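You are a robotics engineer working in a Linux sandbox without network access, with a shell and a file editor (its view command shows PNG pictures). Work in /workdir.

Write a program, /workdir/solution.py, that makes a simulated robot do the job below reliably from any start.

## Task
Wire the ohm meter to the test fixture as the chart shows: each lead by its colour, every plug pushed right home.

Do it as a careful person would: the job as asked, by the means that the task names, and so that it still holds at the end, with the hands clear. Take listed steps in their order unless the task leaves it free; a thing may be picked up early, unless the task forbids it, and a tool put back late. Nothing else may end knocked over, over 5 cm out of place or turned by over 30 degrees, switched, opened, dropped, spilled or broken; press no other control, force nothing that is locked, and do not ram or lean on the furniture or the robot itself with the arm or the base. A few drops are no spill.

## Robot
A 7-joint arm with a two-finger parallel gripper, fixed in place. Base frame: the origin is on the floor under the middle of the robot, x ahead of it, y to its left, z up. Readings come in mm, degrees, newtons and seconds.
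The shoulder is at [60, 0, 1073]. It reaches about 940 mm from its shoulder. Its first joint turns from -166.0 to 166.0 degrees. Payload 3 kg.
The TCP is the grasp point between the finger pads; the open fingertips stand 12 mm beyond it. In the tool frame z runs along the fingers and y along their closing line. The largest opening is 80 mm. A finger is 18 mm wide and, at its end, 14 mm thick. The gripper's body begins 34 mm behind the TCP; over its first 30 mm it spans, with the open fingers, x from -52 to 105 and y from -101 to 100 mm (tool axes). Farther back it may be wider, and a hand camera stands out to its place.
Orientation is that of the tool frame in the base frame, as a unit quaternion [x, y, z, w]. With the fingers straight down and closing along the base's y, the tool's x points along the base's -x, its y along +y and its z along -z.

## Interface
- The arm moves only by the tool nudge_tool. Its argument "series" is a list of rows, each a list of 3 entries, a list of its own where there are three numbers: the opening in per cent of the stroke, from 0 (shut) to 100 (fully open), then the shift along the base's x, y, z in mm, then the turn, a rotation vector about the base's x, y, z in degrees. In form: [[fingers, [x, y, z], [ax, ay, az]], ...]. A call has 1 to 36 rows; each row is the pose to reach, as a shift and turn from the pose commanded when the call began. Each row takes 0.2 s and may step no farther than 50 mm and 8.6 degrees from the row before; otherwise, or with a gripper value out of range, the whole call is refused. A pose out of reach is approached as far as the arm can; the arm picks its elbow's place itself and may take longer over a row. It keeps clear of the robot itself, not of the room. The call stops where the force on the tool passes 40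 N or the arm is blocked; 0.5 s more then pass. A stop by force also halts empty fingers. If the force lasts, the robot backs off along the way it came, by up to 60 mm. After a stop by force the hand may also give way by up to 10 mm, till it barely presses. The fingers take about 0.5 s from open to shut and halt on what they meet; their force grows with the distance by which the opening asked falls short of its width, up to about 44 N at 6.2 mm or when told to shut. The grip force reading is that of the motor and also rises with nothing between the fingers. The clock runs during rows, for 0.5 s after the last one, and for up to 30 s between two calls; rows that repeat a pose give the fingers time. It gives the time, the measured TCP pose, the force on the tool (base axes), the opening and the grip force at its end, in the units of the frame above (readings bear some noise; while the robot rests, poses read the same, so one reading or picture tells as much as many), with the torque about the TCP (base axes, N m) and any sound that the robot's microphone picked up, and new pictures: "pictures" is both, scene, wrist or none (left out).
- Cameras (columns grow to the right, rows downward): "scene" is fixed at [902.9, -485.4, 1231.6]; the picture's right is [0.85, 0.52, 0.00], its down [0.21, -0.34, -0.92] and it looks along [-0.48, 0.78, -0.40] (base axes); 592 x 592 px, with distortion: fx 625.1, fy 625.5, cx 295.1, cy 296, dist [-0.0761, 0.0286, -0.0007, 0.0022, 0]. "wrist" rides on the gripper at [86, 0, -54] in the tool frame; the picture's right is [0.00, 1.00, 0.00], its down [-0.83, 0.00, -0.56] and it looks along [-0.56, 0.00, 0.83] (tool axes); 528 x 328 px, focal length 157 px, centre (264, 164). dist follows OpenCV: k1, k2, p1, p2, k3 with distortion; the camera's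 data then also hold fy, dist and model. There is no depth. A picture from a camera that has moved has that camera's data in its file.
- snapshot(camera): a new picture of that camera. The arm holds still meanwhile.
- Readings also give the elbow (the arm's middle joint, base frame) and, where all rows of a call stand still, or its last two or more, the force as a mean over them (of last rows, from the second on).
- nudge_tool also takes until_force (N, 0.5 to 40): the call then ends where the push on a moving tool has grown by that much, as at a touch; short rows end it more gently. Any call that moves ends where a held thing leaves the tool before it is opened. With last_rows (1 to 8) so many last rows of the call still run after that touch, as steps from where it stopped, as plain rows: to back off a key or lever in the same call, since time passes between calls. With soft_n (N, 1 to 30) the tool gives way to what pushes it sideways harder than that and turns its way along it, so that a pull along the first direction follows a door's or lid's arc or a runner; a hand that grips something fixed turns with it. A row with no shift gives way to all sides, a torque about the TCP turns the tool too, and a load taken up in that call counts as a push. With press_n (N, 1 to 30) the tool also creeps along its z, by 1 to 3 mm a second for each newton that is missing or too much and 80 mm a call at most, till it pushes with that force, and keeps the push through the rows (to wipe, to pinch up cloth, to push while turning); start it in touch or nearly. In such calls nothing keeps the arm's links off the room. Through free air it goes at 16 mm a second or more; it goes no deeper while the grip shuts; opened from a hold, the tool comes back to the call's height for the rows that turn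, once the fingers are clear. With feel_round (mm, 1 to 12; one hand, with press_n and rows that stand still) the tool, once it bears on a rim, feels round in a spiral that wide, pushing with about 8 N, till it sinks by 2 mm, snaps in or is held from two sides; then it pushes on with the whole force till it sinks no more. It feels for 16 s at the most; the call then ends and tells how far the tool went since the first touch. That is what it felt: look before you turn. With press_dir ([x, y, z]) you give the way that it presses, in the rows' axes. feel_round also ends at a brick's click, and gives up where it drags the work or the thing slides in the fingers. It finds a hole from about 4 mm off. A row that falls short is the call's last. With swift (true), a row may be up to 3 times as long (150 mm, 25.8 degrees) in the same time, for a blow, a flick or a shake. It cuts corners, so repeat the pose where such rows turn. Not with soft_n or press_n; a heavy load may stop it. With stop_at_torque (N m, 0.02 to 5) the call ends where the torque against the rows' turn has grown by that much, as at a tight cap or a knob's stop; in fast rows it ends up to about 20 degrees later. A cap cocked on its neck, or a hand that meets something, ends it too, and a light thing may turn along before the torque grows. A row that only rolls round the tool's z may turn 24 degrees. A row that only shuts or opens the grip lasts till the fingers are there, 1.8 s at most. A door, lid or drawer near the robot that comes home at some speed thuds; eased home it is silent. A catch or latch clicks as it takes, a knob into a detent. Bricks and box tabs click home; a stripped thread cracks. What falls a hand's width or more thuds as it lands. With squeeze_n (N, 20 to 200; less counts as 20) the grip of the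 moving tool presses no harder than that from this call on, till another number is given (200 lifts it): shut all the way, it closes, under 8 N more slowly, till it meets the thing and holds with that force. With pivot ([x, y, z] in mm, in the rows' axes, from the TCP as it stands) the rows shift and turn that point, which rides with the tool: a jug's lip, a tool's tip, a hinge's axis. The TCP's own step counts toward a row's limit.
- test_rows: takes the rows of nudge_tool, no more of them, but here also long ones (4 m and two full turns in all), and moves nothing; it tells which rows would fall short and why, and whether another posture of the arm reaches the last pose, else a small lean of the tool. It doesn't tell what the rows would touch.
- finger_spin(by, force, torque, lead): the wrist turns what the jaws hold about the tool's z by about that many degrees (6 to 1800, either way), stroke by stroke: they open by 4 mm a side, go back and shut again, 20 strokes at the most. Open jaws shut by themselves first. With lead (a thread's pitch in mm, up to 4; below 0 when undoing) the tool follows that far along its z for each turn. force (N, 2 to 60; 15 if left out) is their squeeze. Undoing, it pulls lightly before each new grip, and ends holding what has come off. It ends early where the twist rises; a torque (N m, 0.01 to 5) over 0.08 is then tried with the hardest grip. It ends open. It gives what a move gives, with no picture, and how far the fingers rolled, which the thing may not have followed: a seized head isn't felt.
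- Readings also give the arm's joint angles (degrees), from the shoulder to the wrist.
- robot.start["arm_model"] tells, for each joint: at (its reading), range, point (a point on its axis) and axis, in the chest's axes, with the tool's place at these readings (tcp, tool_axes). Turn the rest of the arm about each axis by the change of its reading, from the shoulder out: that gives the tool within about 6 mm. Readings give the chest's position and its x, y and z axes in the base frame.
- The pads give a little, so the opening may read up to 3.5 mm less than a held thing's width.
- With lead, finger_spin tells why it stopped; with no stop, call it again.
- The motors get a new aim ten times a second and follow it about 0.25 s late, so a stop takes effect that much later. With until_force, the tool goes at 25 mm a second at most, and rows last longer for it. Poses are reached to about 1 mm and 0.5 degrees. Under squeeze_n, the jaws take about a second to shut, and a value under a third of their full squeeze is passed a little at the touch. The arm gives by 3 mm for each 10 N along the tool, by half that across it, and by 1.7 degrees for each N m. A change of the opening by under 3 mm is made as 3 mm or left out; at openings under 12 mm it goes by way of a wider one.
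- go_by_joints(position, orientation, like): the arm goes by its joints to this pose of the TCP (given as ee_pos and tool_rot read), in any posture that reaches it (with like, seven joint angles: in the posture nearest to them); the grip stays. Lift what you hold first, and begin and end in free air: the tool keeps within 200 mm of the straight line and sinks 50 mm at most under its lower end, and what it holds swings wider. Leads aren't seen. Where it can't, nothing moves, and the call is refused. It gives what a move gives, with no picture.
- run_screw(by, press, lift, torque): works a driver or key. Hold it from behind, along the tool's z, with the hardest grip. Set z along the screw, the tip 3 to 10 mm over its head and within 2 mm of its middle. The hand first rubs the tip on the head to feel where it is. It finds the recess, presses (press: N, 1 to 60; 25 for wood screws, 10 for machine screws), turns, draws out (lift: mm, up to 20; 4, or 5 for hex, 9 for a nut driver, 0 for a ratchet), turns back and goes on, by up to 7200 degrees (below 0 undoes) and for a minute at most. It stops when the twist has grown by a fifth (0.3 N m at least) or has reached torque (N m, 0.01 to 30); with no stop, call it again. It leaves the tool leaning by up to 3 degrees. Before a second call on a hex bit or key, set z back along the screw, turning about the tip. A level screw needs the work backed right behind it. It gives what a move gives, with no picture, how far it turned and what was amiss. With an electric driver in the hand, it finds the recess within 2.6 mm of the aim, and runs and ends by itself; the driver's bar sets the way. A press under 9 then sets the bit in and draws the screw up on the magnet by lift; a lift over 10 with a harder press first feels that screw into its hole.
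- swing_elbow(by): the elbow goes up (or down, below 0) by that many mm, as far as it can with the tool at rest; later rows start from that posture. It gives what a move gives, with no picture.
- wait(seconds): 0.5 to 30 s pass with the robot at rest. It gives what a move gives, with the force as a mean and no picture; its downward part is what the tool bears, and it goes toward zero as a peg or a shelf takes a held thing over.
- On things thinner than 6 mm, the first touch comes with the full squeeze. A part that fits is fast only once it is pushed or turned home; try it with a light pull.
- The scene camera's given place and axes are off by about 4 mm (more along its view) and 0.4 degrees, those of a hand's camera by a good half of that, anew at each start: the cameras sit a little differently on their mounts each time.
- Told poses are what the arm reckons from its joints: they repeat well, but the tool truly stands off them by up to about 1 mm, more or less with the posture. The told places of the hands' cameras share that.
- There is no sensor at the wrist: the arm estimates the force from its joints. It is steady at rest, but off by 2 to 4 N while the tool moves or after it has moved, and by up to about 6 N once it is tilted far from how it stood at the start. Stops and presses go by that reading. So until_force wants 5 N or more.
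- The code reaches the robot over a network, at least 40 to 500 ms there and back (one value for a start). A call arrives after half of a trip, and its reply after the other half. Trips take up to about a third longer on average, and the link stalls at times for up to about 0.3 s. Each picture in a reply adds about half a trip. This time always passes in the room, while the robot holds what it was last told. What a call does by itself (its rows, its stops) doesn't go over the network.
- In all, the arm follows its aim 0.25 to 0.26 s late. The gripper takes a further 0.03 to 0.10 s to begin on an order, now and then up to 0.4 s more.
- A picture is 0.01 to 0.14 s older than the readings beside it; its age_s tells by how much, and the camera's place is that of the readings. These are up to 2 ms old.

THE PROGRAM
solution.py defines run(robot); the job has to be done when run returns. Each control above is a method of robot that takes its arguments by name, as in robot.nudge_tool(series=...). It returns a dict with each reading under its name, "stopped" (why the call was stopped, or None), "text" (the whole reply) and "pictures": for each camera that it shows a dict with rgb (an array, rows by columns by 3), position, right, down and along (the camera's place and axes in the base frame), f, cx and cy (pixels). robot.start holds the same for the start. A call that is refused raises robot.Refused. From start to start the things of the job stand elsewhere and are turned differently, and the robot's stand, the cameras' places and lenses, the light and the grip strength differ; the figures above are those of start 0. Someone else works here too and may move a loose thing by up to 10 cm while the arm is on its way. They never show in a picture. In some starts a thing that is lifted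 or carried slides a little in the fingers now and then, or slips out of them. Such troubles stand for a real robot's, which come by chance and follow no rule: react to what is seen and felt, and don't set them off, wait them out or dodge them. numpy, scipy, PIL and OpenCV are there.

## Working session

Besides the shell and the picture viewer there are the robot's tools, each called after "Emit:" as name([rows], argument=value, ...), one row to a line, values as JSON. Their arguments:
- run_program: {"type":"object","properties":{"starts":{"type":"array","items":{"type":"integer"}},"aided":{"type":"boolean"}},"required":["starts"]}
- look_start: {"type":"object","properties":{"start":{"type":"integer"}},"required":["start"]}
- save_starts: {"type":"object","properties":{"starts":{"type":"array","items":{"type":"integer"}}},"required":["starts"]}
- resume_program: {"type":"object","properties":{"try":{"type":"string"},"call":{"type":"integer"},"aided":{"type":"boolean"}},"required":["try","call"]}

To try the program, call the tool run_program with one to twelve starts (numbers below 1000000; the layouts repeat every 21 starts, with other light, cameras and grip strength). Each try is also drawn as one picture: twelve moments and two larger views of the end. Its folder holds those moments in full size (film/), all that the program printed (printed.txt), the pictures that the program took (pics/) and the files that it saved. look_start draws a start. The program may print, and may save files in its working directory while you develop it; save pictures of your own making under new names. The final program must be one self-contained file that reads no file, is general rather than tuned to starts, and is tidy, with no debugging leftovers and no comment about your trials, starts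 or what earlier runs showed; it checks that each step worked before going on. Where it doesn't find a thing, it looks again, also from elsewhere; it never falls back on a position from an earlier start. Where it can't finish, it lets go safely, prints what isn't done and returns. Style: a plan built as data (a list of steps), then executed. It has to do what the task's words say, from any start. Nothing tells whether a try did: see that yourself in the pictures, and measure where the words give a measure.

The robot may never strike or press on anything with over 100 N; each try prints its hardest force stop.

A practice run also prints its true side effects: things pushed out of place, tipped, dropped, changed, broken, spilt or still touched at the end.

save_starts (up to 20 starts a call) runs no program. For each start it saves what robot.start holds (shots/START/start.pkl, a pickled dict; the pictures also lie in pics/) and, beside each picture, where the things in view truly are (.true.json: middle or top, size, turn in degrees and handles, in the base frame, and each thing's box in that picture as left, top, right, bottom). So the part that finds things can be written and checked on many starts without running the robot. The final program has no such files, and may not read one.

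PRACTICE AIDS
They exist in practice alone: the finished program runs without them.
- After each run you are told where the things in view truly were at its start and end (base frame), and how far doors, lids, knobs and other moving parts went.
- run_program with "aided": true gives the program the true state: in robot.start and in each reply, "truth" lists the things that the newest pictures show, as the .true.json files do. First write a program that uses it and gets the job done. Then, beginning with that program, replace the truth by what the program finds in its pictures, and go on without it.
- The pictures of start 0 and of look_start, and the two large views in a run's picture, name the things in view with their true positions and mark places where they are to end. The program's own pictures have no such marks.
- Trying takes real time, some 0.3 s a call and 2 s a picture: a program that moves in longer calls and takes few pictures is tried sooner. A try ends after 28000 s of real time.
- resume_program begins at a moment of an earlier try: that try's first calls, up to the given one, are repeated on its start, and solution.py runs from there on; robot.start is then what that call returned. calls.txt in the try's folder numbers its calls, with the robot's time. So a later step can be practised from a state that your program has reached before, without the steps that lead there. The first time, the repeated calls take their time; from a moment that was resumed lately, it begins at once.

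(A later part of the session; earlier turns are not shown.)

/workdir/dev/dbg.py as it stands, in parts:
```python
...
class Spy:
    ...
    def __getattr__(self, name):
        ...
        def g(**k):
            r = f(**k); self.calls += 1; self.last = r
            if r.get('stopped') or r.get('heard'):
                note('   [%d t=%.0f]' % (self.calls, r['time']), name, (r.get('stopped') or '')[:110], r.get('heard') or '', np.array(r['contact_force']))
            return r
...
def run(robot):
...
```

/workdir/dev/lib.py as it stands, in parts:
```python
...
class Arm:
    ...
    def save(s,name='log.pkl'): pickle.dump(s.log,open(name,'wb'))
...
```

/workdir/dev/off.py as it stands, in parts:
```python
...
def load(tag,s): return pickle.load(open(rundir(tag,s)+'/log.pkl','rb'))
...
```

Emit:
run_program(starts=[0,1,2], aided=true)

```text
start 0: the program ran to its end; ended at 647 s after 424 calls; force stops 2, the hardest at 42 N; side effects: ts blue lead b is still touched; picture: runs/009_start0/film.png
truly, at the start (base frame, mm): red lead middle [237.0, 451.0, 742.0]; red plug middle [384.0, 425.0, 746.0], turned -96.0 degrees; red plug middle [372.0, 387.0, 746.0], turned -102.0 degrees; yellow lead middle [526.0, 103.0, 742.0]; yellow plug middle [408.0, 195.0, 746.0], turned -150.0 degrees; yellow plug middle [437.0, 223.0, 746.0], turned -146.0 degrees; blue lead middle [719.0, 187.0, 742.0]; blue plug middle [686.0, 40.0, 746.0], turned 176.0 degrees; blue plug middle [648.0, 54.0, 746.0], turned -144.0 degrees; black lead middle [214.0, 353.0, 738.0]; black plug middle [359.0, 319.0, 746.0], turned 70.0 degrees; black plug middle [346.0, 282.0, 746.0], turned 70.0 degrees; green lead middle [578.0, 228.0, 742.0]; green plug middle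 [443.0, 292.0, 746.0], turned -139.0 degrees; green plug middle [465.0, 326.0, 746.0], turned 79.0 degrees; test fixture middle [627.0, 360.0, 777.0], turned -57.0 degrees
truly, at the end (base frame, mm): red lead middle [421.0, 443.0, 802.0]; red plug middle [573.0, 374.0, 806.0], turned 160.0 degrees; red plug middle [355.0, 574.0, 806.0], turned 28.0 degrees; yellow lead middle [484.0, 426.0, 815.0]; yellow plug middle [383.0, 546.0, 806.0], turned 107.0 degrees; yellow plug middle [552.0, 407.0, 806.0], turned 39.0 degrees; blue lead middle [553.0, 372.0, 848.0]; blue plug middle [617.0, 306.0, 809.0], turned 41.0 degrees; blue plug middle [408.0, 508.0, 851.0], turned -87.0 degrees; black lead middle [510.0, 382.0, 813.0]; black plug middle [638.0, 273.0, 807.0], turned 65.0 degrees; black plug middle [440.0, 489.0, 806.0], turned 16.0 degrees; green lead middle [552.0, 350.0, 806.0]; green plug middle [595.0, 340.0, 806.0], turned 41.0 degrees; green plug middle [468.0, 461.0, 806.0], turned -4.0 degrees; ohm meter middle [438.0, 545.0, 767.0], turned -45.0 degrees
^^^^^^^^^^^^^^^^^^^^^^^^^
  File "solution.py", line 1112, in set_in
    raise Trouble("the pin did not find its socket")
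<run_path>.Trouble: the pin did not find its socket

During handling of the above exception, another exception occurred:

Traceback (most recent call last):
  File "solution.py", line 1198, in run
    _run(SPY)
    ~~~~^^^^^
  File "solution.py", line 1163, in run
    job.wire(colour)
    ~~~~~~~~^^^^^^^^
  File "solution.py", line 1154, in wire
    self.recover()
    ~~~~~~~~~~~~^^
  File "solution.py", line 1142, in recover
    raise SystemError("held")
SystemError: held

start 1: the program ran to its end; ended at 513 s after 355 calls; force stops 4, the hardest at 43 N; side effects: none; picture: runs/009_start1/film.png
truly, at the start (base frame, mm): red lead middle [266.0, 556.0, 742.0]; red plug middle [380.0, 459.0, 746.0], turned -126.0 degrees; red plug middle [351.0, 432.0, 746.0], turned -133.0 degrees; yellow lead middle [516.0, 146.0, 744.0]; yellow plug middle [399.0, 243.0, 746.0], turned -118.0 degrees; yellow plug middle [428.0, 264.0, 746.0], turned -139.0 degrees; blue lead middle [755.0, 218.0, 742.0]; blue plug middle [682.0, 87.0, 746.0], turned 151.0 degrees; blue plug middle [650.0, 111.0, 746.0], turned 164.0 degrees; black lead middle [64.0, 527.0, 742.0]; black plug middle [199.0, 464.0, 746.0], turned 50.0 degrees; black plug middle [178.0, 430.0, 746.0], turned -8.0 degrees; green lead middle [462.0, 219.0, 743.0]; green plug middle [375.0, 345.0, 746.0], turned 26.0 degrees; green plug middle [416.0, 357.0, 746.0], turned 37.0 degrees; test fixture middle [555.0, 398.0, 777.0], turned -46.0 degrees
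truly, at the end (base frame, mm): red lead middle [374.0, 438.0, 768.0]; red plug middle [414.0, 451.0, 746.0], turned -152.0 degrees; red plug middle [500.0, 400.0, 806.0], turned 53.0 degrees; yellow lead middle [439.0, 445.0, 814.0]; yellow plug middle [348.0, 581.0, 806.0], turned 86.0 degrees; yellow plug middle [472.0, 428.0, 807.0], turned 53.0 degrees; blue lead middle [513.0, 488.0, 863.0]; blue plug middle [376.0, 552.0, 813.0], turned 146.0 degrees; blue plug middle [556.0, 343.0, 806.0], turned 52.0 degrees; black lead middle [448.0, 451.0, 828.0]; black plug middle [404.0, 525.0, 806.0], turned 27.0 degrees; black plug middle [584.0, 314.0, 806.0], turned -16.0 degrees; green lead middle [479.0, 389.0, 806.0]; green plug middle [528.0, 371.0, 806.0], turned 52.0 degrees; green plug middle [432.0, 496.0, 806.0], turned 26.0 degrees; test fixture middle [555.0, 398.0, 777.0], turned -46.0 degrees
9 seated

start 2: the program ran to its end; ended at 706 s after 465 calls; force stops 1, the hardest at 42 N; side effects: none; picture: runs/009_start2/film.png
truly, at the start (base frame, mm): red lead middle [208.0, 635.0, 742.0]; red plug middle [324.0, 542.0, 746.0], turned -125.0 degrees; red plug middle [296.0, 514.0, 746.0], turned -131.0 degrees; yellow lead middle [405.0, 282.0, 742.0]; yellow plug middle [288.0, 375.0, 746.0], turned -148.0 degrees; yellow plug middle [317.0, 403.0, 746.0], turned -145.0 degrees; blue lead middle [701.0, 250.0, 742.0]; blue plug middle [602.0, 137.0, 746.0], turned 139.0 degrees; blue plug middle [576.0, 167.0, 746.0], turned 152.0 degrees; black lead middle [109.0, 537.0, 741.0]; black plug middle [251.0, 489.0, 746.0], turned 63.0 degrees; black plug middle [233.0, 453.0, 746.0], turned 63.0 degrees; green lead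 middle [535.0, 387.0, 742.0]; green plug middle [392.0, 432.0, 746.0], turned -139.0 degrees; green plug middle [409.0, 468.0, 746.0], turned 77.0 degrees; ohm meter middle [368.0, 686.0, 767.0], turned -45.0 degrees
truly, at the end (base frame, mm): red lead middle [371.0, 618.0, 830.0]; red plug middle [501.0, 517.0, 806.0], turned 81.0 degrees; red plug middle [284.0, 716.0, 806.0], turned 37.0 degrees; yellow lead middle [407.0, 549.0, 803.0]; yellow plug middle [313.0, 687.0, 806.0], turned 145.0 degrees; yellow plug middle [469.0, 541.0, 810.0], turned 46.0 degrees; blue lead middle [486.0, 543.0, 836.0]; blue plug middle [341.0, 659.0, 806.0], turned -163.0 degrees; blue plug middle [565.0, 470.0, 806.0], turned 49.0 degrees; black lead middle [458.0, 544.0, 815.0]; black plug middle [598.0, 446.0, 806.0], turned 29.0 degrees; black plug middle [369.0, 631.0, 806.0], turned 44.0 degrees; green lead middle [471.0, 513.0, 816.0]; green plug middle [397.0, 603.0, 806.0], turned 85.0 degrees; green plug middle [533.0, 494.0, 806.0], turned 58.0 degrees; ohm meter middle [368.0, 686.0, 767.0], turned -45.0 degrees
10 seated
```

```bash
cd /workdir && sed -n '6,200p' runs/009_start2/dbg.txt | grep -v "^stage\|^width\|^close\|stopped at a touch\|no route" | cut -c1-170 | head -150
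```

```text
== green 31
found [([397.0, 429.0, 746.0], 154, 0.03), ([414.0, 465.0, 746.0], 155, 0.03)] [((0, 0, -12), 50), ((0, 0, -12), 50)]
   [42 t=61] nudge_tool stopped in row 9: the force on the tool changed by as much as was asked; the commanded pose now lies on the ro  [-0.3, 1.1, 0.9]
take (0, 0, -12) clutter 0.00 high 0.55 off [-0.9, 0.1, 0.5]
spot [-72.,-24.,  0.] -15 28.02
   [56 t=81] nudge_tool stopped in row 9: the force on the tool changed by as much as was asked; the commanded pose now lies on the ro  [-2. ,-2.1, 2. ]
take (40.0, 0, 0) clutter 0.00 high 0.60 off [0.4,0.1,0.6]
carry ('fixture', 2) 0 cost 21.78 wound 0.00 [ 56.3, 26.4, -9.4,125. , 59.3, 53.9, 35.5] [ 100. ,  59.1, -54.5, 111.2, 142.1,  34.8,-106. ]
  truth: right/back/up [-0.4,-1.3,-0.2] tilt 2 call 68
   [69 t=100] nudge_tool stopped in row 11: the force on the tool changed by as much as was asked; the commanded pose now lies on the r  [-0.1, 0.6, 1.9]
first touch 7.23 [-0.1, 0.6, 1.9]
   [70 t=104] nudge_tool  snap [-0.3, 2.6,19.3]
pushed [  0.6,  1.7,-18.9] [-0.3, 2.6,19.3] True
pushed [  0.5,  1.6,-24.3] [-1.5, 2.2,25.9] True
pushed [  0.4,  1.6,-25.2] [-2.7, 1.7,30.3] True
== green 76
found [([367.0, 433.0, 746.0], 172, 0.03)] [((0, 0, 0), 42)]
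   [87 t=129] nudge_tool stopped in row 9: the force on the tool changed by as much as was asked; the commanded pose now lies on the ro  [-0.3,-1.1, 1.3]
take (0, 0, 0) clutter 0.00 high 0.68 off [-0.3, 0.1, 0.7]
spot [-12.,  0.,  0.] -30 14.26
   [100 t=147] nudge_tool stopped in row 9: the force on the tool changed by as much as was asked; the commanded pose now lies on the ro  [-1.3,-2.1, 2.3]
take (40.0, -20, 0) clutter 0.21 high 0.60 off [ 0.3,-0.3, 0.6]
carry ('meter', 4) 0 cost 16.89 wound 0.00 [ 94.4, 44.1,-54. ,119.3, 76.7, 79.5, 26.2] [120.5, 70.2,-56.6,102.6,138.5, 13.5,-73.8]
  truth: right/back/up [ 0.1,-0.4,-1.5] tilt 1 call 110
   [111 t=163] nudge_tool stopped in row 11: the force on the tool changed by as much as was asked; the commanded pose now lies on the r  [-0.5, 1.2,-1.9]
first touch 6.45 [-0.5, 1.2,-1.9]
   [112 t=167] nudge_tool  snap [-0.1, 3.7,20.2]
pushed [ -0.2,  0.7,-17.4] [-0.1, 3.7,20.2] True
pushed [ -0.2,  0.5,-25.5] [-2.9, 3.4,24.1] True
pushed [ -0.2,  0.5,-25.5] [-3.2, 3.1,27.1] True
== red 118
found [([322.0, 544.0, 746.0], -46, 0.03), ([293.0, 516.0, 746.0], -46, 0.03)] [((0, 0, 16), 63), ((40.0, 20, 0), 13)]
   [129 t=192] nudge_tool stopped in row 9: the force on the tool changed by as much as was asked; the commanded pose now lies on the ro  [-0.2, 0.9, 1. ]
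take (40.0, 20, 0) clutter 0.12 high 0.40 off [-0.6,-0.2, 0.4]
carry ('meter', 0) 0 cost 24.97 wound 38.89 [127. , 50.5,-53.2,117.2,  0.8, 41.2,-72.9] [115. , 65.7,-38.1, 95.7, 62.7, -9.2, -3.2]
  truth: right/back/up [-0.2,-0.8,-0.4] tilt 3 call 139
   [140 t=208] nudge_tool stopped in row 9: the force on the tool changed by as much as was asked; the commanded pose now lies on the ro  [0.3,1.5,1.4]
first touch 0.67 [0.3,1.5,1.4]
   [141 t=211] nudge_tool stopped in row 3: it sank and bears again, or is held from two sides; the commanded pose is now the measured o  [-0.7, 1. , 2.3]
felt [ -0.1,  0.4,-14. ] [-0.7, 1. , 2.3]
   [142 t=214] nudge_tool  snap [-0.3,-1.7,15.8]
pushed [  0.1,  1. ,-19.1] [-0.3,-1.7,15.8] True
pushed [  0.4,  1.6,-21.3] [ 0.8,-2.8,25.8] True
pushed [  0.5,  1.8,-25.3] [-0.4,-3.3,28.4] True
== red 148
found [([315.0, 552.0, 746.0], -66, 0.03)] [((0, 0, 16), 60)]
   [159 t=240] nudge_tool stopped in row 9: the force on the tool changed by as much as was asked; the commanded pose now lies on the ro  [0.6,0.1,1.3]
take (0, 0, 16) clutter 0.03 high 0.63 off [-0.1, 0. , 0.6]
TROUBLE the fingers did not get the red plug squarely
== red 165
found [([318.0, 556.0, 746.0], -64, 0.03)] [((0, -24, 12), 61)]
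   [175 t=261] nudge_tool stopped in row 9: the force on the tool changed by as much as was asked; the commanded pose now lies on the ro  [-0.9,-1.1, 1.7]
take (0, -24, 12) clutter 0.92 high 0.71 off [-0.5,-0.1, 0.7]
spot [-36.,-36.,  0.] 45 31.07
   [191 t=283] nudge_tool stopped in row 8: the force on the tool changed by as much as was asked; the commanded pose now lies on the ro  [-0.4,-0.4,-0.1]
take (0, 0, 7) clutter 3.75 high 0.64 off [-0. , 0.6, 0.6]
spot [0.,0.,0.] 60 22.73
TROUBLE the red plug is not where it was
== red 204
found [([284.0, 532.0, 746.0], -68, 0.04)] [((0, 0, 12), 50)]
   [213 t=314] nudge_tool stopped in row 9: the force on the tool changed by as much as was asked; the commanded pose now lies on the ro  [-0.6, 0.7, 0. ]
take (0, 0, 12) clutter 0.01 high 0.65 off [ 0.2,-0.6, 0.6]
spot [0.,0.,0.] 60 21.40
   [235 t=345] nudge_tool stopped in row 9: the force on the tool changed by as much as was asked; the commanded pose now lies on the ro  [ 0.3,-0.3, 1.5]
take (0, 180, -12) clutter 2.01 high 0.55 off [ 0.2,-0. , 0.5]
spot [  0.,-72.,  0.] 0 25.20
   [253 t=371] nudge_tool stopped in row 9: the force on the tool changed by as much as was asked; the commanded pose now lies on the ro  [-0.2, 0.3, 0.4]
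take (40.0, 0, 0) clutter 0.90 high 0.50 off [-0. , 0.5, 0.5]
carry ('fixture', 1) 0 cost 27.38 wound 0.00 [ 52.5, 38. , 21.9,105.2,-35.2, 79.1,-14.5] [ -13.6,  70.5,  61.2, 110.2,-145. ,  28.6,  86.7]
  truth: right/back/up [ 0.4,-0.9,-0.5] tilt 1 call 263
   [264 t=386] nudge_tool stopped in row 8: the force on the tool changed by as much as was asked; the commanded pose now lies on the ro  [ 0.8,-0.5, 1.8]
first touch 0.49 [ 0.8,-0.5, 1.8]
   [265 t=391] nudge_tool stopped in row 3: it sank and bears again, or is held from two sides; the commanded pose is now the measured o  [0. ,0.3,0.4]
felt [ -0. ,  0.3,-13. ] [0. ,0.3,0.4]
   [266 t=394] nudge_tool  snap [ 0.6,-0.8,19.2]
pushed [ -0. ,  0.9,-18.8] [ 0.6,-0.8,19.2] True
pushed [  0.3,  1.2,-25.1] [ 2.3, 0. ,25.1] True
pushed [  0.2,  1.2,-25.2] [ 0.3, 0. ,28.6] True
== black 272
found [([230.0, 453.0, 746.0], -26, 0.05), ([247.0, 489.0, 746.0], -28, 0.05)] [((40.0, 0, 0), 3), ((40.0, 0, 0), 3)]
   [284 t=421] nudge_tool stopped in row 9: the force on the tool changed by as much as was asked; the commanded pose now lies on the ro  [-1.4, 0.6, 2.6]
take (40.0, 0, 0) clutter 0.00 high 0.50 off [0.4,0.5,0.5]
carry ('meter', 3) 12 cost 25.89 wound 0.00 [ 26.1, 42.1, 57.8,125.9,-75.2, 79.7,-22.2] [   4.9,  70.4,  61.9, 108.8,-142.6,  39.6,  94.1]
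  truth: right/back/up [ 0.2,-0.3, 0.3] tilt 1 call 295
   [296 t=437] nudge_tool stopped in row 8: the force on the tool changed by as much as was asked; the commanded pose now lies on the ro  [ 0.7, 0.5,-0.2]
first touch 1.52 [ 0.7, 0.5,-0.2]
   [297 t=441] nudge_tool stopped in row 3: it sank and bears again, or is held from two sides; the commanded pose is now the measured o  [ 1.5,-0.2, 3.4]
felt [ -0.2,  1.2,-14. ] [ 1.5,-0.2, 3.4]
   [298 t=443] nudge_tool  snap [ 1.3,-1.6,18.6]
pushed [ -0.1,  1.5,-19.2] [ 1.3,-1.6,18.6] True
pushed [  0. ,  2. ,-23.2] [ 2.2,-1.1,26.3] True
pushed [ -0.1,  2.1,-25.4] [ 2.2,-1.4,30.3] True
== black 304
found [([259.0, 481.0, 746.0], -101, 0.09)] [((40.0, 0, 0), 3)]
   [315 t=468] nudge_tool stopped in row 9: the force on the tool changed by as much as was asked; the commanded pose now lies on the ro  [-1.9,-1.4, 1.1]
take (40.0, 0, 0) clutter 0.00 high 0.60 off [ 0.5,-0.2, 0.6]
carry ('fixture', 4) 0 cost 18.14 wound 0.00 [ 29. , 56.1, 50.9, 93.8,-38.6, 94.2, 15.9] [ -18.9,  70.3,  56.5, 101.3,-139.8,  14.6,  76.7]
  truth: right/back/up [ 0.1,-0.6,-0.4] tilt 1 call 326
   [327 t=486] nudge_tool stopped in row 8: the force on the tool changed by as much as was asked; the commanded pose now lies on the ro  [1.6,0. ,1.4]
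first touch 1.96 [1.6,0. ,1.4]
   [328 t=489] nudge_tool stopped in row 3: it sank and bears again, or is held from two sides; the commanded pose is now the measured o  [2.2,0.3,1.5]
felt [ -0.8,  0.7,-13.1] [2.2,0.3,1.5]
   [329 t=492] nudge_tool  snap [ 0.9,-1.2,18.2]
pushed [ -0.1,  1. ,-19.1] [ 0.9,-1.2,18.2] True
pushed [ -0.2,  1.2,-25.5] [ 1.5, 0.9,22.3] True
pushed [ -0.2,  1.2,-25.6] [ 1.3, 0.4,24.9] True
== yellow 335
found [([320.0, 399.0, 746.0], 134, 0.04), ([292.0, 372.0, 746.0], 133, 0.04)] [((40.0, 0, 0), 14), ((40.0, 0, 0), 29)]
   [346 t=517] nudge_tool stopped in row 9: the force on the tool changed by as much as was asked; the commanded pose now lies on the ro  [-1.2,-3. , 2.5]
take (40.0, 0, 0) clutter 0.57 high 0.40 off [0.1,0.5,0.4]
carry ('fixture', 0) 0 cost 26.62 wound 3.39 [-22.2, 44.9, 62.3,142.7,  1.4, 20.4, 79.5] [ -10.8,  70.8,  62.2, 112. ,-145.6,  33. ,  89.3]
  truth: right/back/up [ 0.1,-0.6, 0.1] tilt 1 call 358
   [359 t=536] nudge_tool stopped in row 11: the force on the tool changed by as much as was asked; the commanded pose now lies on the r  [ 1.2, 1.9,-1.3]
first touch 8.16 [ 1.2, 1.9,-1.3]
pushed [  0. ,  0.7,-16.7] [ 0.2, 1.2,20.9] False
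pushed [  0.1,  1.2,-20.8] [ 1.2, 1. ,35.3] False
   [362 t=544] nudge_tool stopped in row 5: the force on the tool passed its limit at 42 N (the readings are from after the stop); the c  [-1.8,-1.7, 7.3]
pushed [  0.1,  1. ,-19.4] [-1.8,-1.7, 7.3] False
== yellow 366
found [([293.0, 366.0, 746.0], -163, 0.02)] [((40.0, 0, 0), 1)]
   [377 t=564] nudge_tool stopped in row 9: the force on the tool changed by as much as was asked; the commanded pose now lies on the ro  [-2.5,-2.1, 2. ]
take (40.0, 0, 0) clutter 1.91 high 0.60 off [-0.1, 0.4, 0.6]
carry ('meter', 1) 12 cost 22.91 wound 0.00 [-13.2, 52.5, 62.4,123.6,-24.5, 68.2, 52.5] [  16.8,  70. ,  60.3, 103. ,-138.2,  43. ,  96.6]
  truth: right/back/up [-0. ,-0.2, 0.2] tilt 1 call 388
   [389 t=581] nudge_tool stopped in row 8: the force on the tool changed by as much as was asked; the commanded pose now lies on the ro  [1. ,0.2,1. ]
first touch 2.08 [1. ,0.2,1. ]
   [390 t=584] nudge_tool stopped in row 3: it sank and bears again, or is held from two sides; the commanded pose is now the measured o  [ 0.9,-0.1, 2.2]
felt [ -0.6,  1. ,-14.3] [ 0.9,-0.1, 2.2]
   [391 t=587] nudge_tool  snap [ 2.3,-3. ,17.4]
pushed [ -0.4,  1.6,-19.2] [ 2.3,-3. ,17.4] True
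pushed [  0.1,  1.9,-25.3] [ 2.2,-7.3,27.4] True
pushed [  0.1,  1.9,-25.3] [ 3.2,-2. ,26. ] True
== blue 397
found [([605.0, 139.0, 746.0], -139, 0.03), ([579.0, 169.0, 746.0], -139, 0.03)] [((40.0, 0, 0), 3), ((40.0, 0, 0), 2)]
   [410 t=614] nudge_tool stopped in row 9: the force on the tool changed by as much as was asked; the commanded pose now lies on the ro  [-2.1,-1.6, 0.9]
take (40.0, 0, 0) clutter 0.00 high 0.60 off [0.1,0.2,0.6]
carry ('fixture', 3) 0 cost 20.39 wound 0.00 [-12.3, 54.7, 44.7, 89.3,-40.6, 94.6,  5.1] [ -17.4,  69.8,  58. , 104.7,-143.1,  19. ,  81.9]
  truth: right/back/up [ 0. ,-0.7,-0.3] tilt 1 call 420
   [421 t=629] nudge_tool stopped in row 9: the force on the tool changed by as much as was asked; the commanded pose now lies on the ro  [ 1.2,-0.3, 1.1]
first touch 0.50 [ 1.2,-0.3, 1.1]
   [422 t=638] nudge_tool stopped in row 3: it sank and bears again, or is held from two sides; the commanded pose is now the measured o  [1.2,0.2,1.7]
felt [  0.6,  2.6,-14.8] [1.2,0.2,1.7]
   [423 t=641] nudge_tool  snap [ 0.4,-1.5,16.3]
pushed [  0.5,  2. ,-19.6] [ 0.4,-1.5,16.3] True
pushed [  0.6,  2. ,-22.6] [ 0.4,-2.4,27. ] True
pushed [  0.8,  2.3,-24. ] [ 0.8,-3.3,33.6] True
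== blue 429
found [([625.0, 177.0, 746.0], -97, 0.03)] [((40.0, 0, 0), 2)]
   [439 t=666] nudge_tool stopped in row 9: the force on the tool changed by as much as was asked; the commanded pose now lies on the ro  [-1. ,-0.8, 1.1]
take (40.0, 0, 0) clutter 2.39 high 0.60 off [0.6,0.3,0.6]
```

View /workdir/runs/009_start2/film.png

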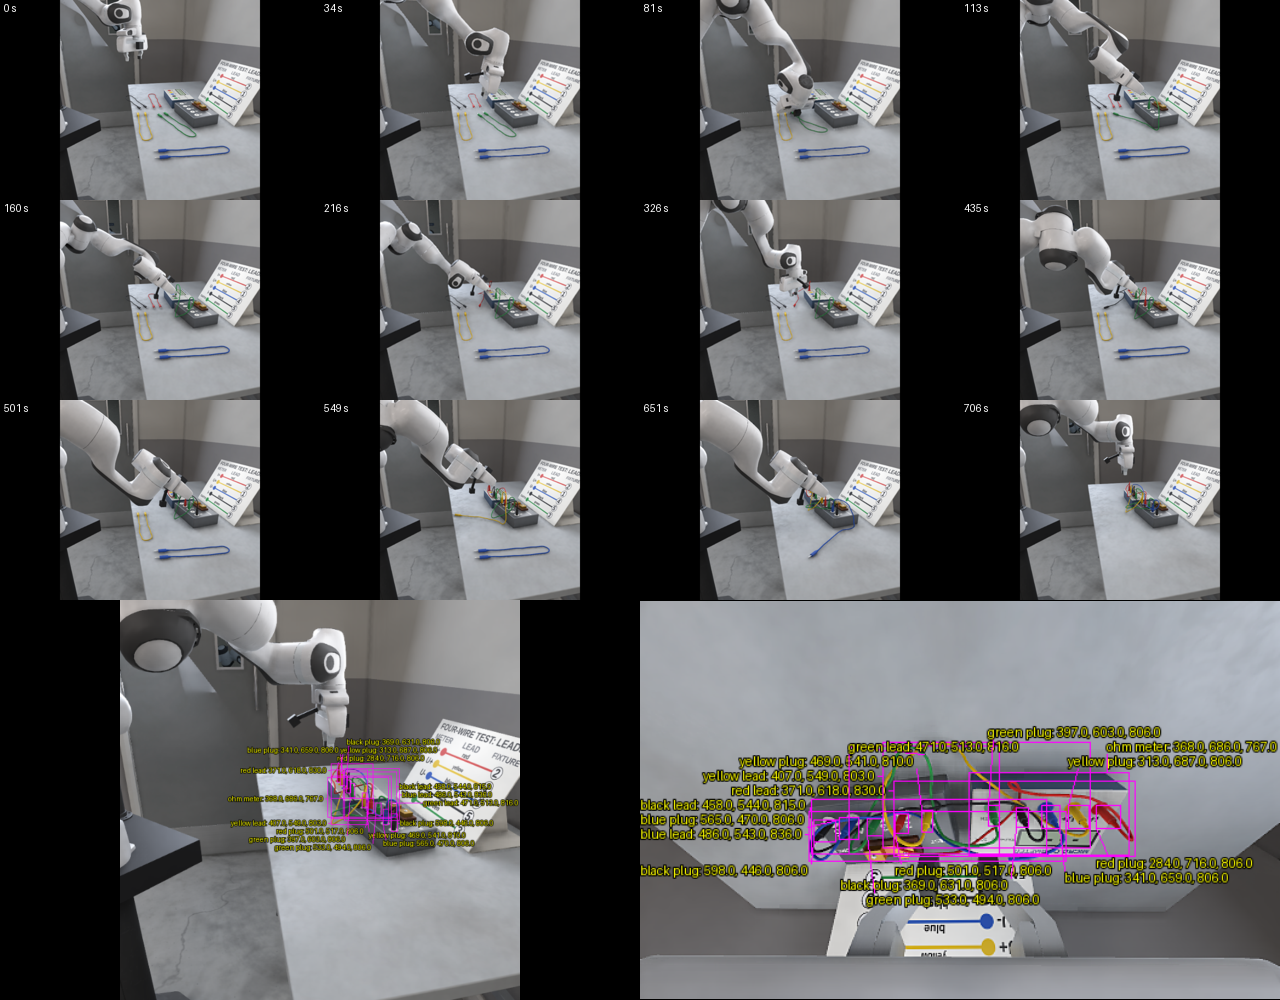

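```bash
cd /workdir && sed -i "s/            if r.get('stopped') or r.get('heard'):/            if (r.get('stopped') and 'as much as was asked' not in r['stopped'] and 'it sank and bears' not in r['stopped']) or (r.get('heard') and r['heard'] != 'snap'):/" dev/dbg.py
for s in 0 1; do echo START $s; grep -v "^stage\|^width\|^close\|no route\|as much as was asked\|it sank and\|nudge_tool  snap\|^carry\|^spot\|^take.*high 0\.\|^felt.*-1[2-5]\.\|True$" runs/009_start$s/dbg.txt | sed -n '6,200p' | cut -c1-190 | head -75; done
```

```text
START 0
== red 29
found [([370.0, 387.0, 746.0], -17, 0.03), ([382.0, 425.0, 746.0], -17, 0.03)] [((40.0, 7, 0), 7), ((0, 180, -12), 55)]
  truth: right/back/up [-0.2, 0.1,-1.5] tilt 2 call 51
first touch 6.05 [-2.4, 0.5, 0.8]
== red 59
found [([400.0, 446.0, 746.0], -13, 0.03)] [((0, 216, -12), 83)]
TROUBLE the red plug does not stay where it can be taken
== red 124
found [([406.0, 369.0, 746.0], -27, 0.03)] [((0, 180, -12), 51)]
  truth: right/back/up [ 0.7,-0.6,-2.8] tilt 3 call 163
first touch -1.61 [-2.5,-0.2, 0. ]
felt [  0. ,  1.6,-11.1] [-2. , 0.7,-0.8]
== green 170
found [([470.0, 323.0, 746.0], 147, 0.04), ([448.0, 289.0, 746.0], 147, 0.04)] [((0, 180, 12), 51), ((40.0, -20, 0), 13)]
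take (40.0, -20, 0) clutter 0.00 high -0.15 off [-0.4, 0.9,-0.1]
  truth: right/back/up [ 0. ,-0.7,-3.6] tilt 2 call 192
first touch 5.40 [-1.9, 2.7,-3.3]
== green 199
found [([471.0, 328.0, 746.0], 148, 0.03)] [((0, 180, 12), 51)]
take (40.0, 0, 0) clutter 0.09 high -0.15 off [-0.1,-0.1,-0.1]
  truth: right/back/up [-0.2,-0.5,-0.8] tilt 1 call 240
first touch 8.15 [-2. , 1.4,-2.7]
   [244 t=366] nudge_tool stopped in row 6: the force on the tool passed its limit at 42 N (the readings are from after the stop); the c  [-5. ,-2.5, 4.2]
== black 248
found [([344.0, 282.0, 746.0], -20, 0.06), ([357.0, 320.0, 746.0], -20, 0.07)] [((40.0, 0, 0), 3), ((40.0, 0, 0), 3)]
  truth: right/back/up [ 0.1,-0.2,-0.4] tilt 0 call 271
first touch 8.81 [-3.1, 1. , 2.7]
== black 279
found [([376.0, 321.0, 746.0], -85, 0.1)] [((40.0, -7, 0), 7)]
take (40.0, -7, 0) clutter 2.29 high -0.05 off [-0.3,-0.2,-0. ]
  truth: right/back/up [ 0.5,-0.1, 0.6] tilt 1 call 300
first touch 7.50 [-1.5, 1.5, 1.2]
== yellow 308
found [([412.0, 191.0, 746.0], 134, 0.03), ([441.0, 219.0, 746.0], 134, 0.03)] [((40.0, 0, 0), 24), ((40.0, 0, 0), 11)]
take (40.0, 0, 0) clutter 0.39 high -0.05 off [ 0.3,-0.2,-0. ]
  truth: right/back/up [ 0.4,-0.7,-1.5] tilt 1 call 330
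first touch 7.05 [-3.3, 3.3,-0.5]
== yellow 338
found [([409.0, 186.0, 746.0], -169, 0.02)] [((40.0, 0, 0), 2)]
take (40.0, 0, 0) clutter 6.99 high -0.05 off [-0.5,-0.3,-0. ]
  truth: right/back/up [ 0.1,-0.9,-1.4] tilt 4 call 360
first touch -0.06 [-1.7,-0.2, 1.3]
felt [ -0.6,  2. ,-11.4] [-0.7, 0.7, 1. ]
   [365 t=549] nudge_tool stopped in row 6: the force on the tool passed its limit at 40 N (the readings are from after the stop); the c  [-3.1,-1.9, 6. ]
== blue 369
found [([688.0, 44.0, 746.0], -110, 0.03), ([651.0, 58.0, 746.0], -111, 0.03)] [((40.0, 0, 0), 6), ((40.0, 0, 0), 12)]
take (40.0, 0, 0) clutter 8.90 high -0.05 off [-0.4, 0.5,-0. ]
  truth: right/back/up [-0.1,-0.5,-0.2] tilt 2 call 393
first touch 7.45 [-3.5, 3.8, 6.1]
pushed [ -0.6,  0.5,-16.6] [-3.5, 3. , 5.1] False
== blue 399
found [([643.0, 80.0, 746.0], -100, 0.03)] [((40.0, 0, 0), 3)]
  truth: right/back/up [-0.5,-1.3,-0.8] tilt 6 call 421
first touch 1.13 [-2.7,-0.5,-0.3]
felt [ 0.8,-7.8,-2.7] [5.1,0.4,8.3]
TROUBLE the pin did not find its socket
Traceback (most recent call last):
  File "solution.py", line 1151, in wire
    self.connect(colour)
    ~~~~~~~~~~~~^^^^^^^^
  File "solution.py", line 1137, in connect
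    self.set_in(socket, self.carry_to(socket, anchor))
    ~~~~~~~~~~~^^^^^^^^^^^^^^^^^^^^^^^^^^^^^^^^^^^^^^^
  File "solution.py", line 1112, in set_in
    raise Trouble("the pin did not find its socket")
<run_path>.Trouble: the pin did not find its socket

During handling of the above exception, another exception occurred:

Traceback (most recent call last):
  File "solution.py", line 1198, in run
    _run(SPY)
    ~~~~^^^^^
  File "solution.py", line 1163, in run
    job.wire(colour)
START 1
== red 29
found [([380.0, 462.0, 746.0], -47, 0.02), ([350.0, 435.0, 746.0], -47, 0.03)] [((0, 0, 16), 63), ((0, 0, 12), 50)]
  truth: right/back/up [ 0.4,-1.3,-0.7] tilt 2 call 66
first touch 0.20 [0.4,1.7,0. ]
   [71 t=98] nudge_tool stopped in row 3: the force on the tool passed its limit at 40 N (the readings are from after the stop); the c  [2.7,0.8,1.3]
== red 75
found [([398.0, 467.0, 746.0], -61, 0.06)] []
TROUBLE there is no room to take a red plug
== red 83
found [([403.0, 459.0, 746.0], -58, 0.02)] []
TROUBLE there is no room to take a red plug
== red 87
found [([403.0, 458.0, 746.0], -58, 0.02)] []
TROUBLE there is no room to take a red plug
== red 91
found [([403.0, 458.0, 746.0], -58, 0.02)] []
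TROUBLE there is no room to take a red plug
== green 95
found [([378.0, 341.0, 746.0], 115, 0.03), ([420.0, 354.0, 746.0], 126, 0.03)] [((40.0, -7, 0), 7), ((0, 24, -12), 62)]
  truth: right/back/up [ 0.3,-0.6,-1.4] tilt 0 call 116
first touch 0.83 [-0.2, 1.3, 0. ]
== green 123
found [([416.0, 360.0, 746.0], 155, 0.03)] [((0, 0, -12), 52)]
  truth: right/back/up [ 0.3,-1.1,-2.4] tilt 0 call 158
first touch 0.07 [1.6,1.6,0. ]
== yellow 167
found [([403.0, 238.0, 746.0], 131, 0.03), ([432.0, 261.0, 746.0], 133, 0.03)] [((40.0, 0, 0), 40), ((40.0, 0, 0), 27)]
  truth: right/back/up [ 1.2,-0.7,-2. ] tilt 0 call 190
first touch 0.15 [1.6,0.7,0.6]
   [194 t=276] nudge_tool stopped in row 8: the force on the tool passed its limit at 42 N (the readings are from after the stop); the c  [-2.4,-0.8, 6.4]
== yellow 198
found [([393.0, 235.0, 746.0], -175, 0.03)] [((40.0, 0, 0), 2)]
  truth: right/back/up [ 1. ,-0.9,-2.4] tilt 1 call 219
first touch 9.24 [-1.5, 2.4, 2.5]
== black 227
found [([197.0, 466.0, 746.0], -34, 0.05), ([176.0, 433.0, 746.0], -32, 0.08)] [((40.0, 0, 0), 3), ((40.0, 0, 0), 3)]
  truth: right/back/up [ 1. ,-0.5,-0.5] tilt 1 call 251
first touch 1.41 [0.7,1. ,1.2]
== black 260
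found [([173.0, 426.0, 746.0], -121, 0.08)] [((40.0, 0, 0), 1)]
  truth: right/back/up [ 0.3,-0.6,-1.3] tilt 0 call 282
first touch 1.09 [1.4,1.2,0.5]
   [286 t=412] nudge_tool stopped in row 8: the force on the tool passed its limit at 40 N (the readings are from after the stop); the c  [-0.4, 0.9, 1.4]
== blue 290
found [([688.0, 92.0, 746.0], -127, 0.04), ([655.0, 116.0, 746.0], -127, 0.04)] [((40.0, 0, 0), 3), ((40.0, 0, 0), 2)]
  truth: right/back/up [ 1. ,-1.2,-1.6] tilt 1 call 311
first touch 0.42 [-0.2, 1.3,-0.9]
   [316 t=457] nudge_tool stopped in row 3: the force on the tool passed its limit at 43 N (the readings are from after the stop); the c  [-1.5,-2. , 6. ]
== blue 320
found [([697.0, 91.0, 746.0], -86, 0.03)] [((40.0, 0, 0), 2)]
  truth: right/back/up [ 0.1,-1.9,-0.4] tilt 1 call 344
first touch 0.19 [0.6,0.6,1.1]
felt [ -0.9,  1. ,-11.4] [0.4,1.2,1.7]
pushed [ -1.1,  1. ,-12.5] [1.5,3.5,0.9] False
end: calls 355 time 513.10 cpu 13.23
```

```bash
cd /workdir && cat > dev/pics.py <<'EOF'
"""pics.py run:start:call[:w|s] ... -> view/a.png ; wrist pictures 528x328, scene crops round the boxes"""
import sys,glob,json,numpy as np
from PIL import Image,ImageDraw
tiles=[]
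for a in sys.argv[1:]:
    p=a.split(':'); d=sorted(glob.glob(f'/workdir/runs/{p[0]}*_start{p[1]}'))[-1]
    for c in p[2].split(','):
        for k in (p[3] if len(p)>3 else 'w'):
            fs=sorted(glob.glob(f"{d}/pics/*_{'scene' if k=='s' else 'wrist'}.png"),key=lambda f:abs(int(f.split('/')[-1].split('_')[0])-int(c)))
            f=fs[0]; im=Image.open(f).convert('RGB')
            if k=='s':
                j=json.load(open(f[:-4]+'.json')); P=np.array([480,430,800])-j['position']; z=P@j['along']
                x,y=j['cx']+j['f']*(P@j['right'])/z,j['cy']+j['f']*(P@j['down'])/z
                im=im.crop((int(x-160),int(y-100),int(x+160),int(y+99))).resize((528,328),Image.LANCZOS)
            if k=='z': im=im.crop((164,100,364,224)).resize((528,328),Image.LANCZOS)
            ImageDraw.Draw(im).text((4,4),f"{p[1]}:{f.split('/')[-1]}",fill=(255,0,255)); tiles.append(im)
cols=min(3,len(tiles)); W=Image.new('RGB',(528*cols,328*((len(tiles)+cols-1)//cols)))
for n,t in enumerate(tiles): W.paste(t,(528*(n%cols),328*(n//cols)))
W.save('/workdir/view/a.png')
EOF
python3 dev/pics.py 009:2:355,358,365 009:0:390,393,398 009:0:418,421 009:0:421:s 009:1:341,344,350
```

```text
(no output)
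```

View /workdir/view/a.png

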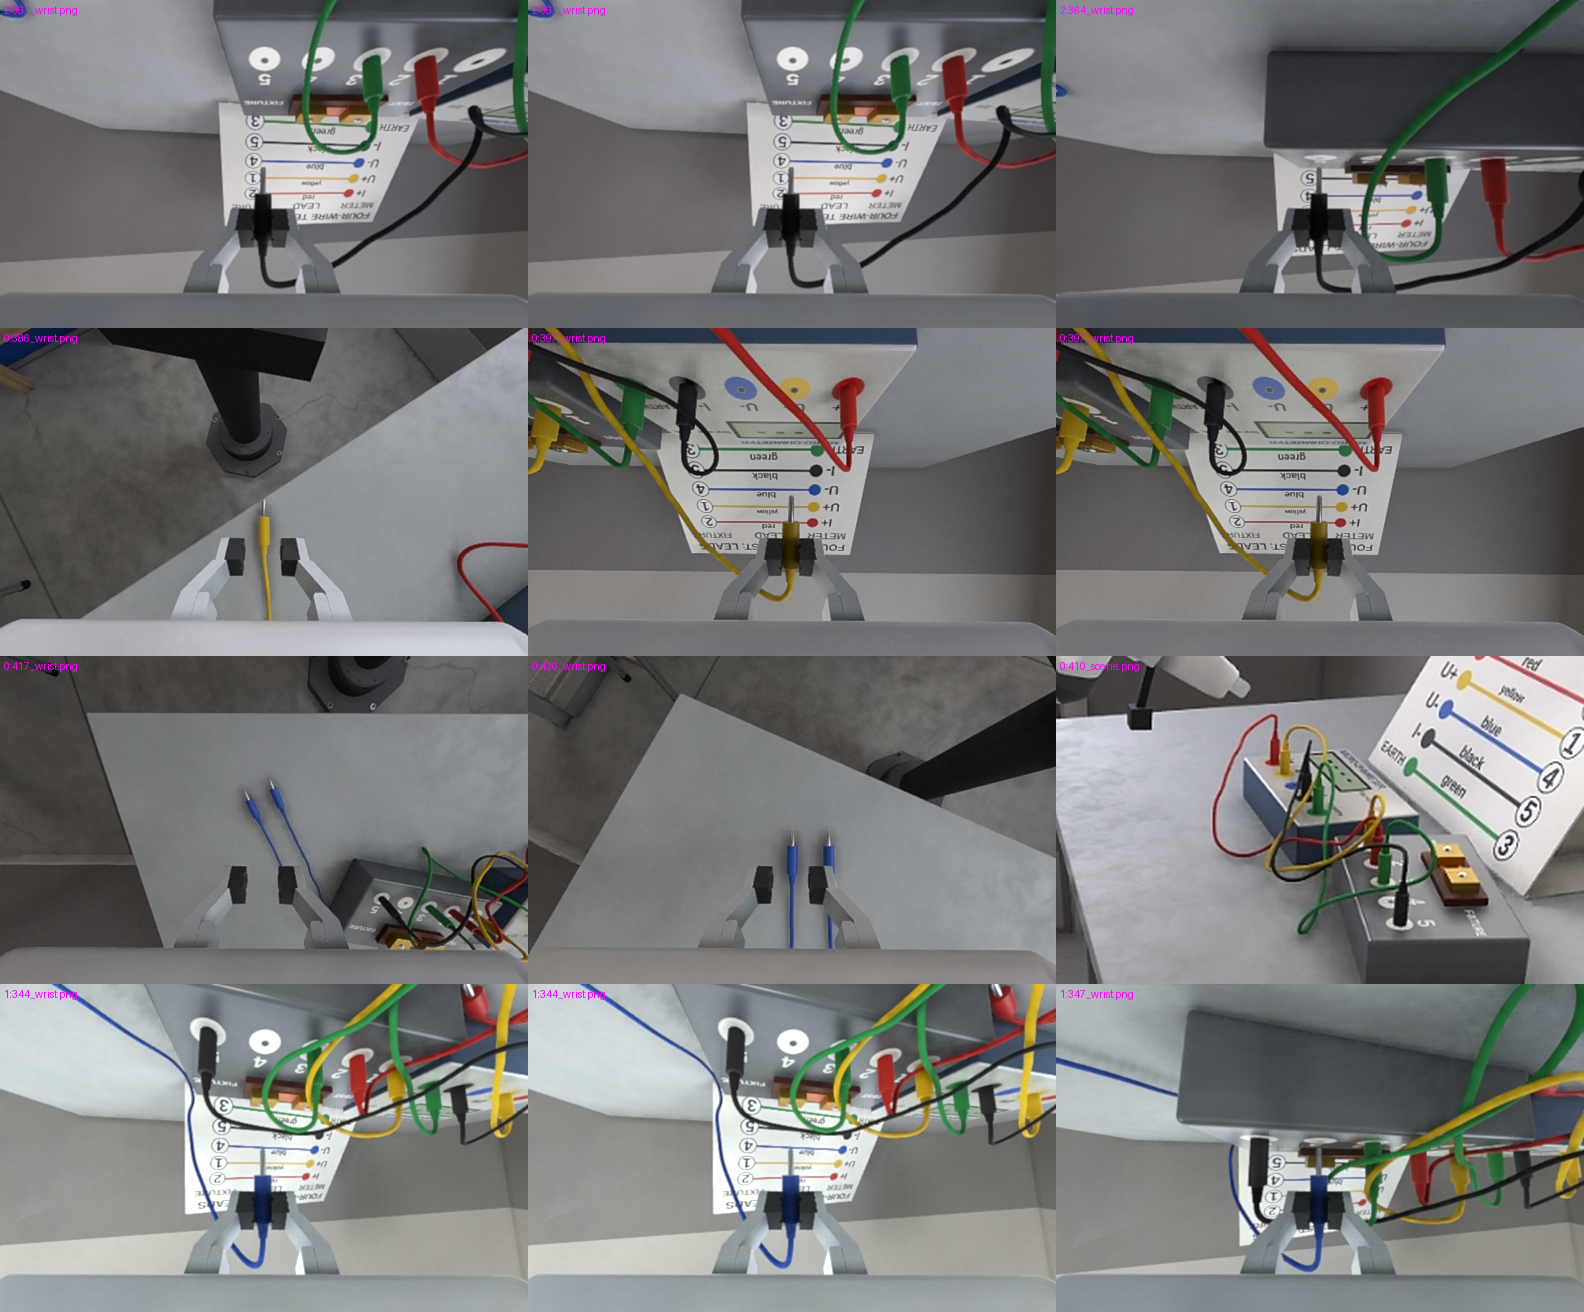

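```bash
cd /workdir && sed -n '28,48p' runs/009_start2/calls.txt | cut -c1-150; ls runs/009_start2/pics | grep png | head -24 | tr '\n' ' '; cat runs/009_start2/pics/000_wrist.json | head -c 400; wc -l runs/009_start2/calls.txt
```

```text
28 38.6 s go_by_joints
29 39.8 s go_by_joints
30 41.1 s go_by_joints
31 42.0 s nudge_tool
32 47.3 s go_by_joints
33 48.4 s go_by_joints
34 49.4 s go_by_joints
35 50.5 s go_by_joints
36 51.3 s nudge_tool
37 54.0 s go_by_joints
38 55.4 s go_by_joints
39 56.2 s nudge_tool
40 57.9 s nudge_tool
41 59.1 s nudge_tool
42 61.4 s nudge_tool
43 62.3 s nudge_tool
44 63.5 s nudge_tool
45 65.0 s nudge_tool
46 66.6 s nudge_tool
47 67.7 s nudge_tool
48 68.9 s nudge_tool
000_scene.png 000_wrist.png 006_wrist.png 012_wrist.png 016_wrist.png 021_wrist.png 025_wrist.png 028_wrist.png 033_wrist.png 038_wrist.png 044_wrist.png 048_wrist.png 065_wrist.png 081_wrist.png 084_scene.png 084_wrist.png 094_scene.png 094_wrist.png 098_wrist.png 103_wrist.png 118_wrist.png 130_wrist.png 133_scene.png 133_wrist.png {"position": [155.7, 412.9, 1099.3], "right": [0.0003, 1.0, -0.0017], "down": [0.8264, 0.0008, 0.5632], "along": [0.5632, -0.0017, -0.8264], "f": 156.8, "cx": 264.0, "cy": 164.0, "age_s": 0.13}465 runs/009_start2/calls.txt
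```

```bash
cd /workdir && python3 - <<'EOF'
import glob,subprocess
def sc(s): return [int(f.split('/')[-1].split('_')[0]) for f in sorted(glob.glob(f'runs/009_start{s}/pics/*_scene.png'))][1:]
a,b,c=sc(2),sc(0),sc(1)
args=[f'009:2:{a[12]-3},{a[12]},{a[13]}',f'009:0:{b[16]-3},{b[16]},{b[17]}',f'009:0:{b[18]-3},{b[18]}',f'009:0:{b[18]}:s',f'009:1:{c[16]-3},{c[16]},{c[17]}']
subprocess.run(['python3','dev/pics.py']+args)
EOF
```

```text
(no output)
```

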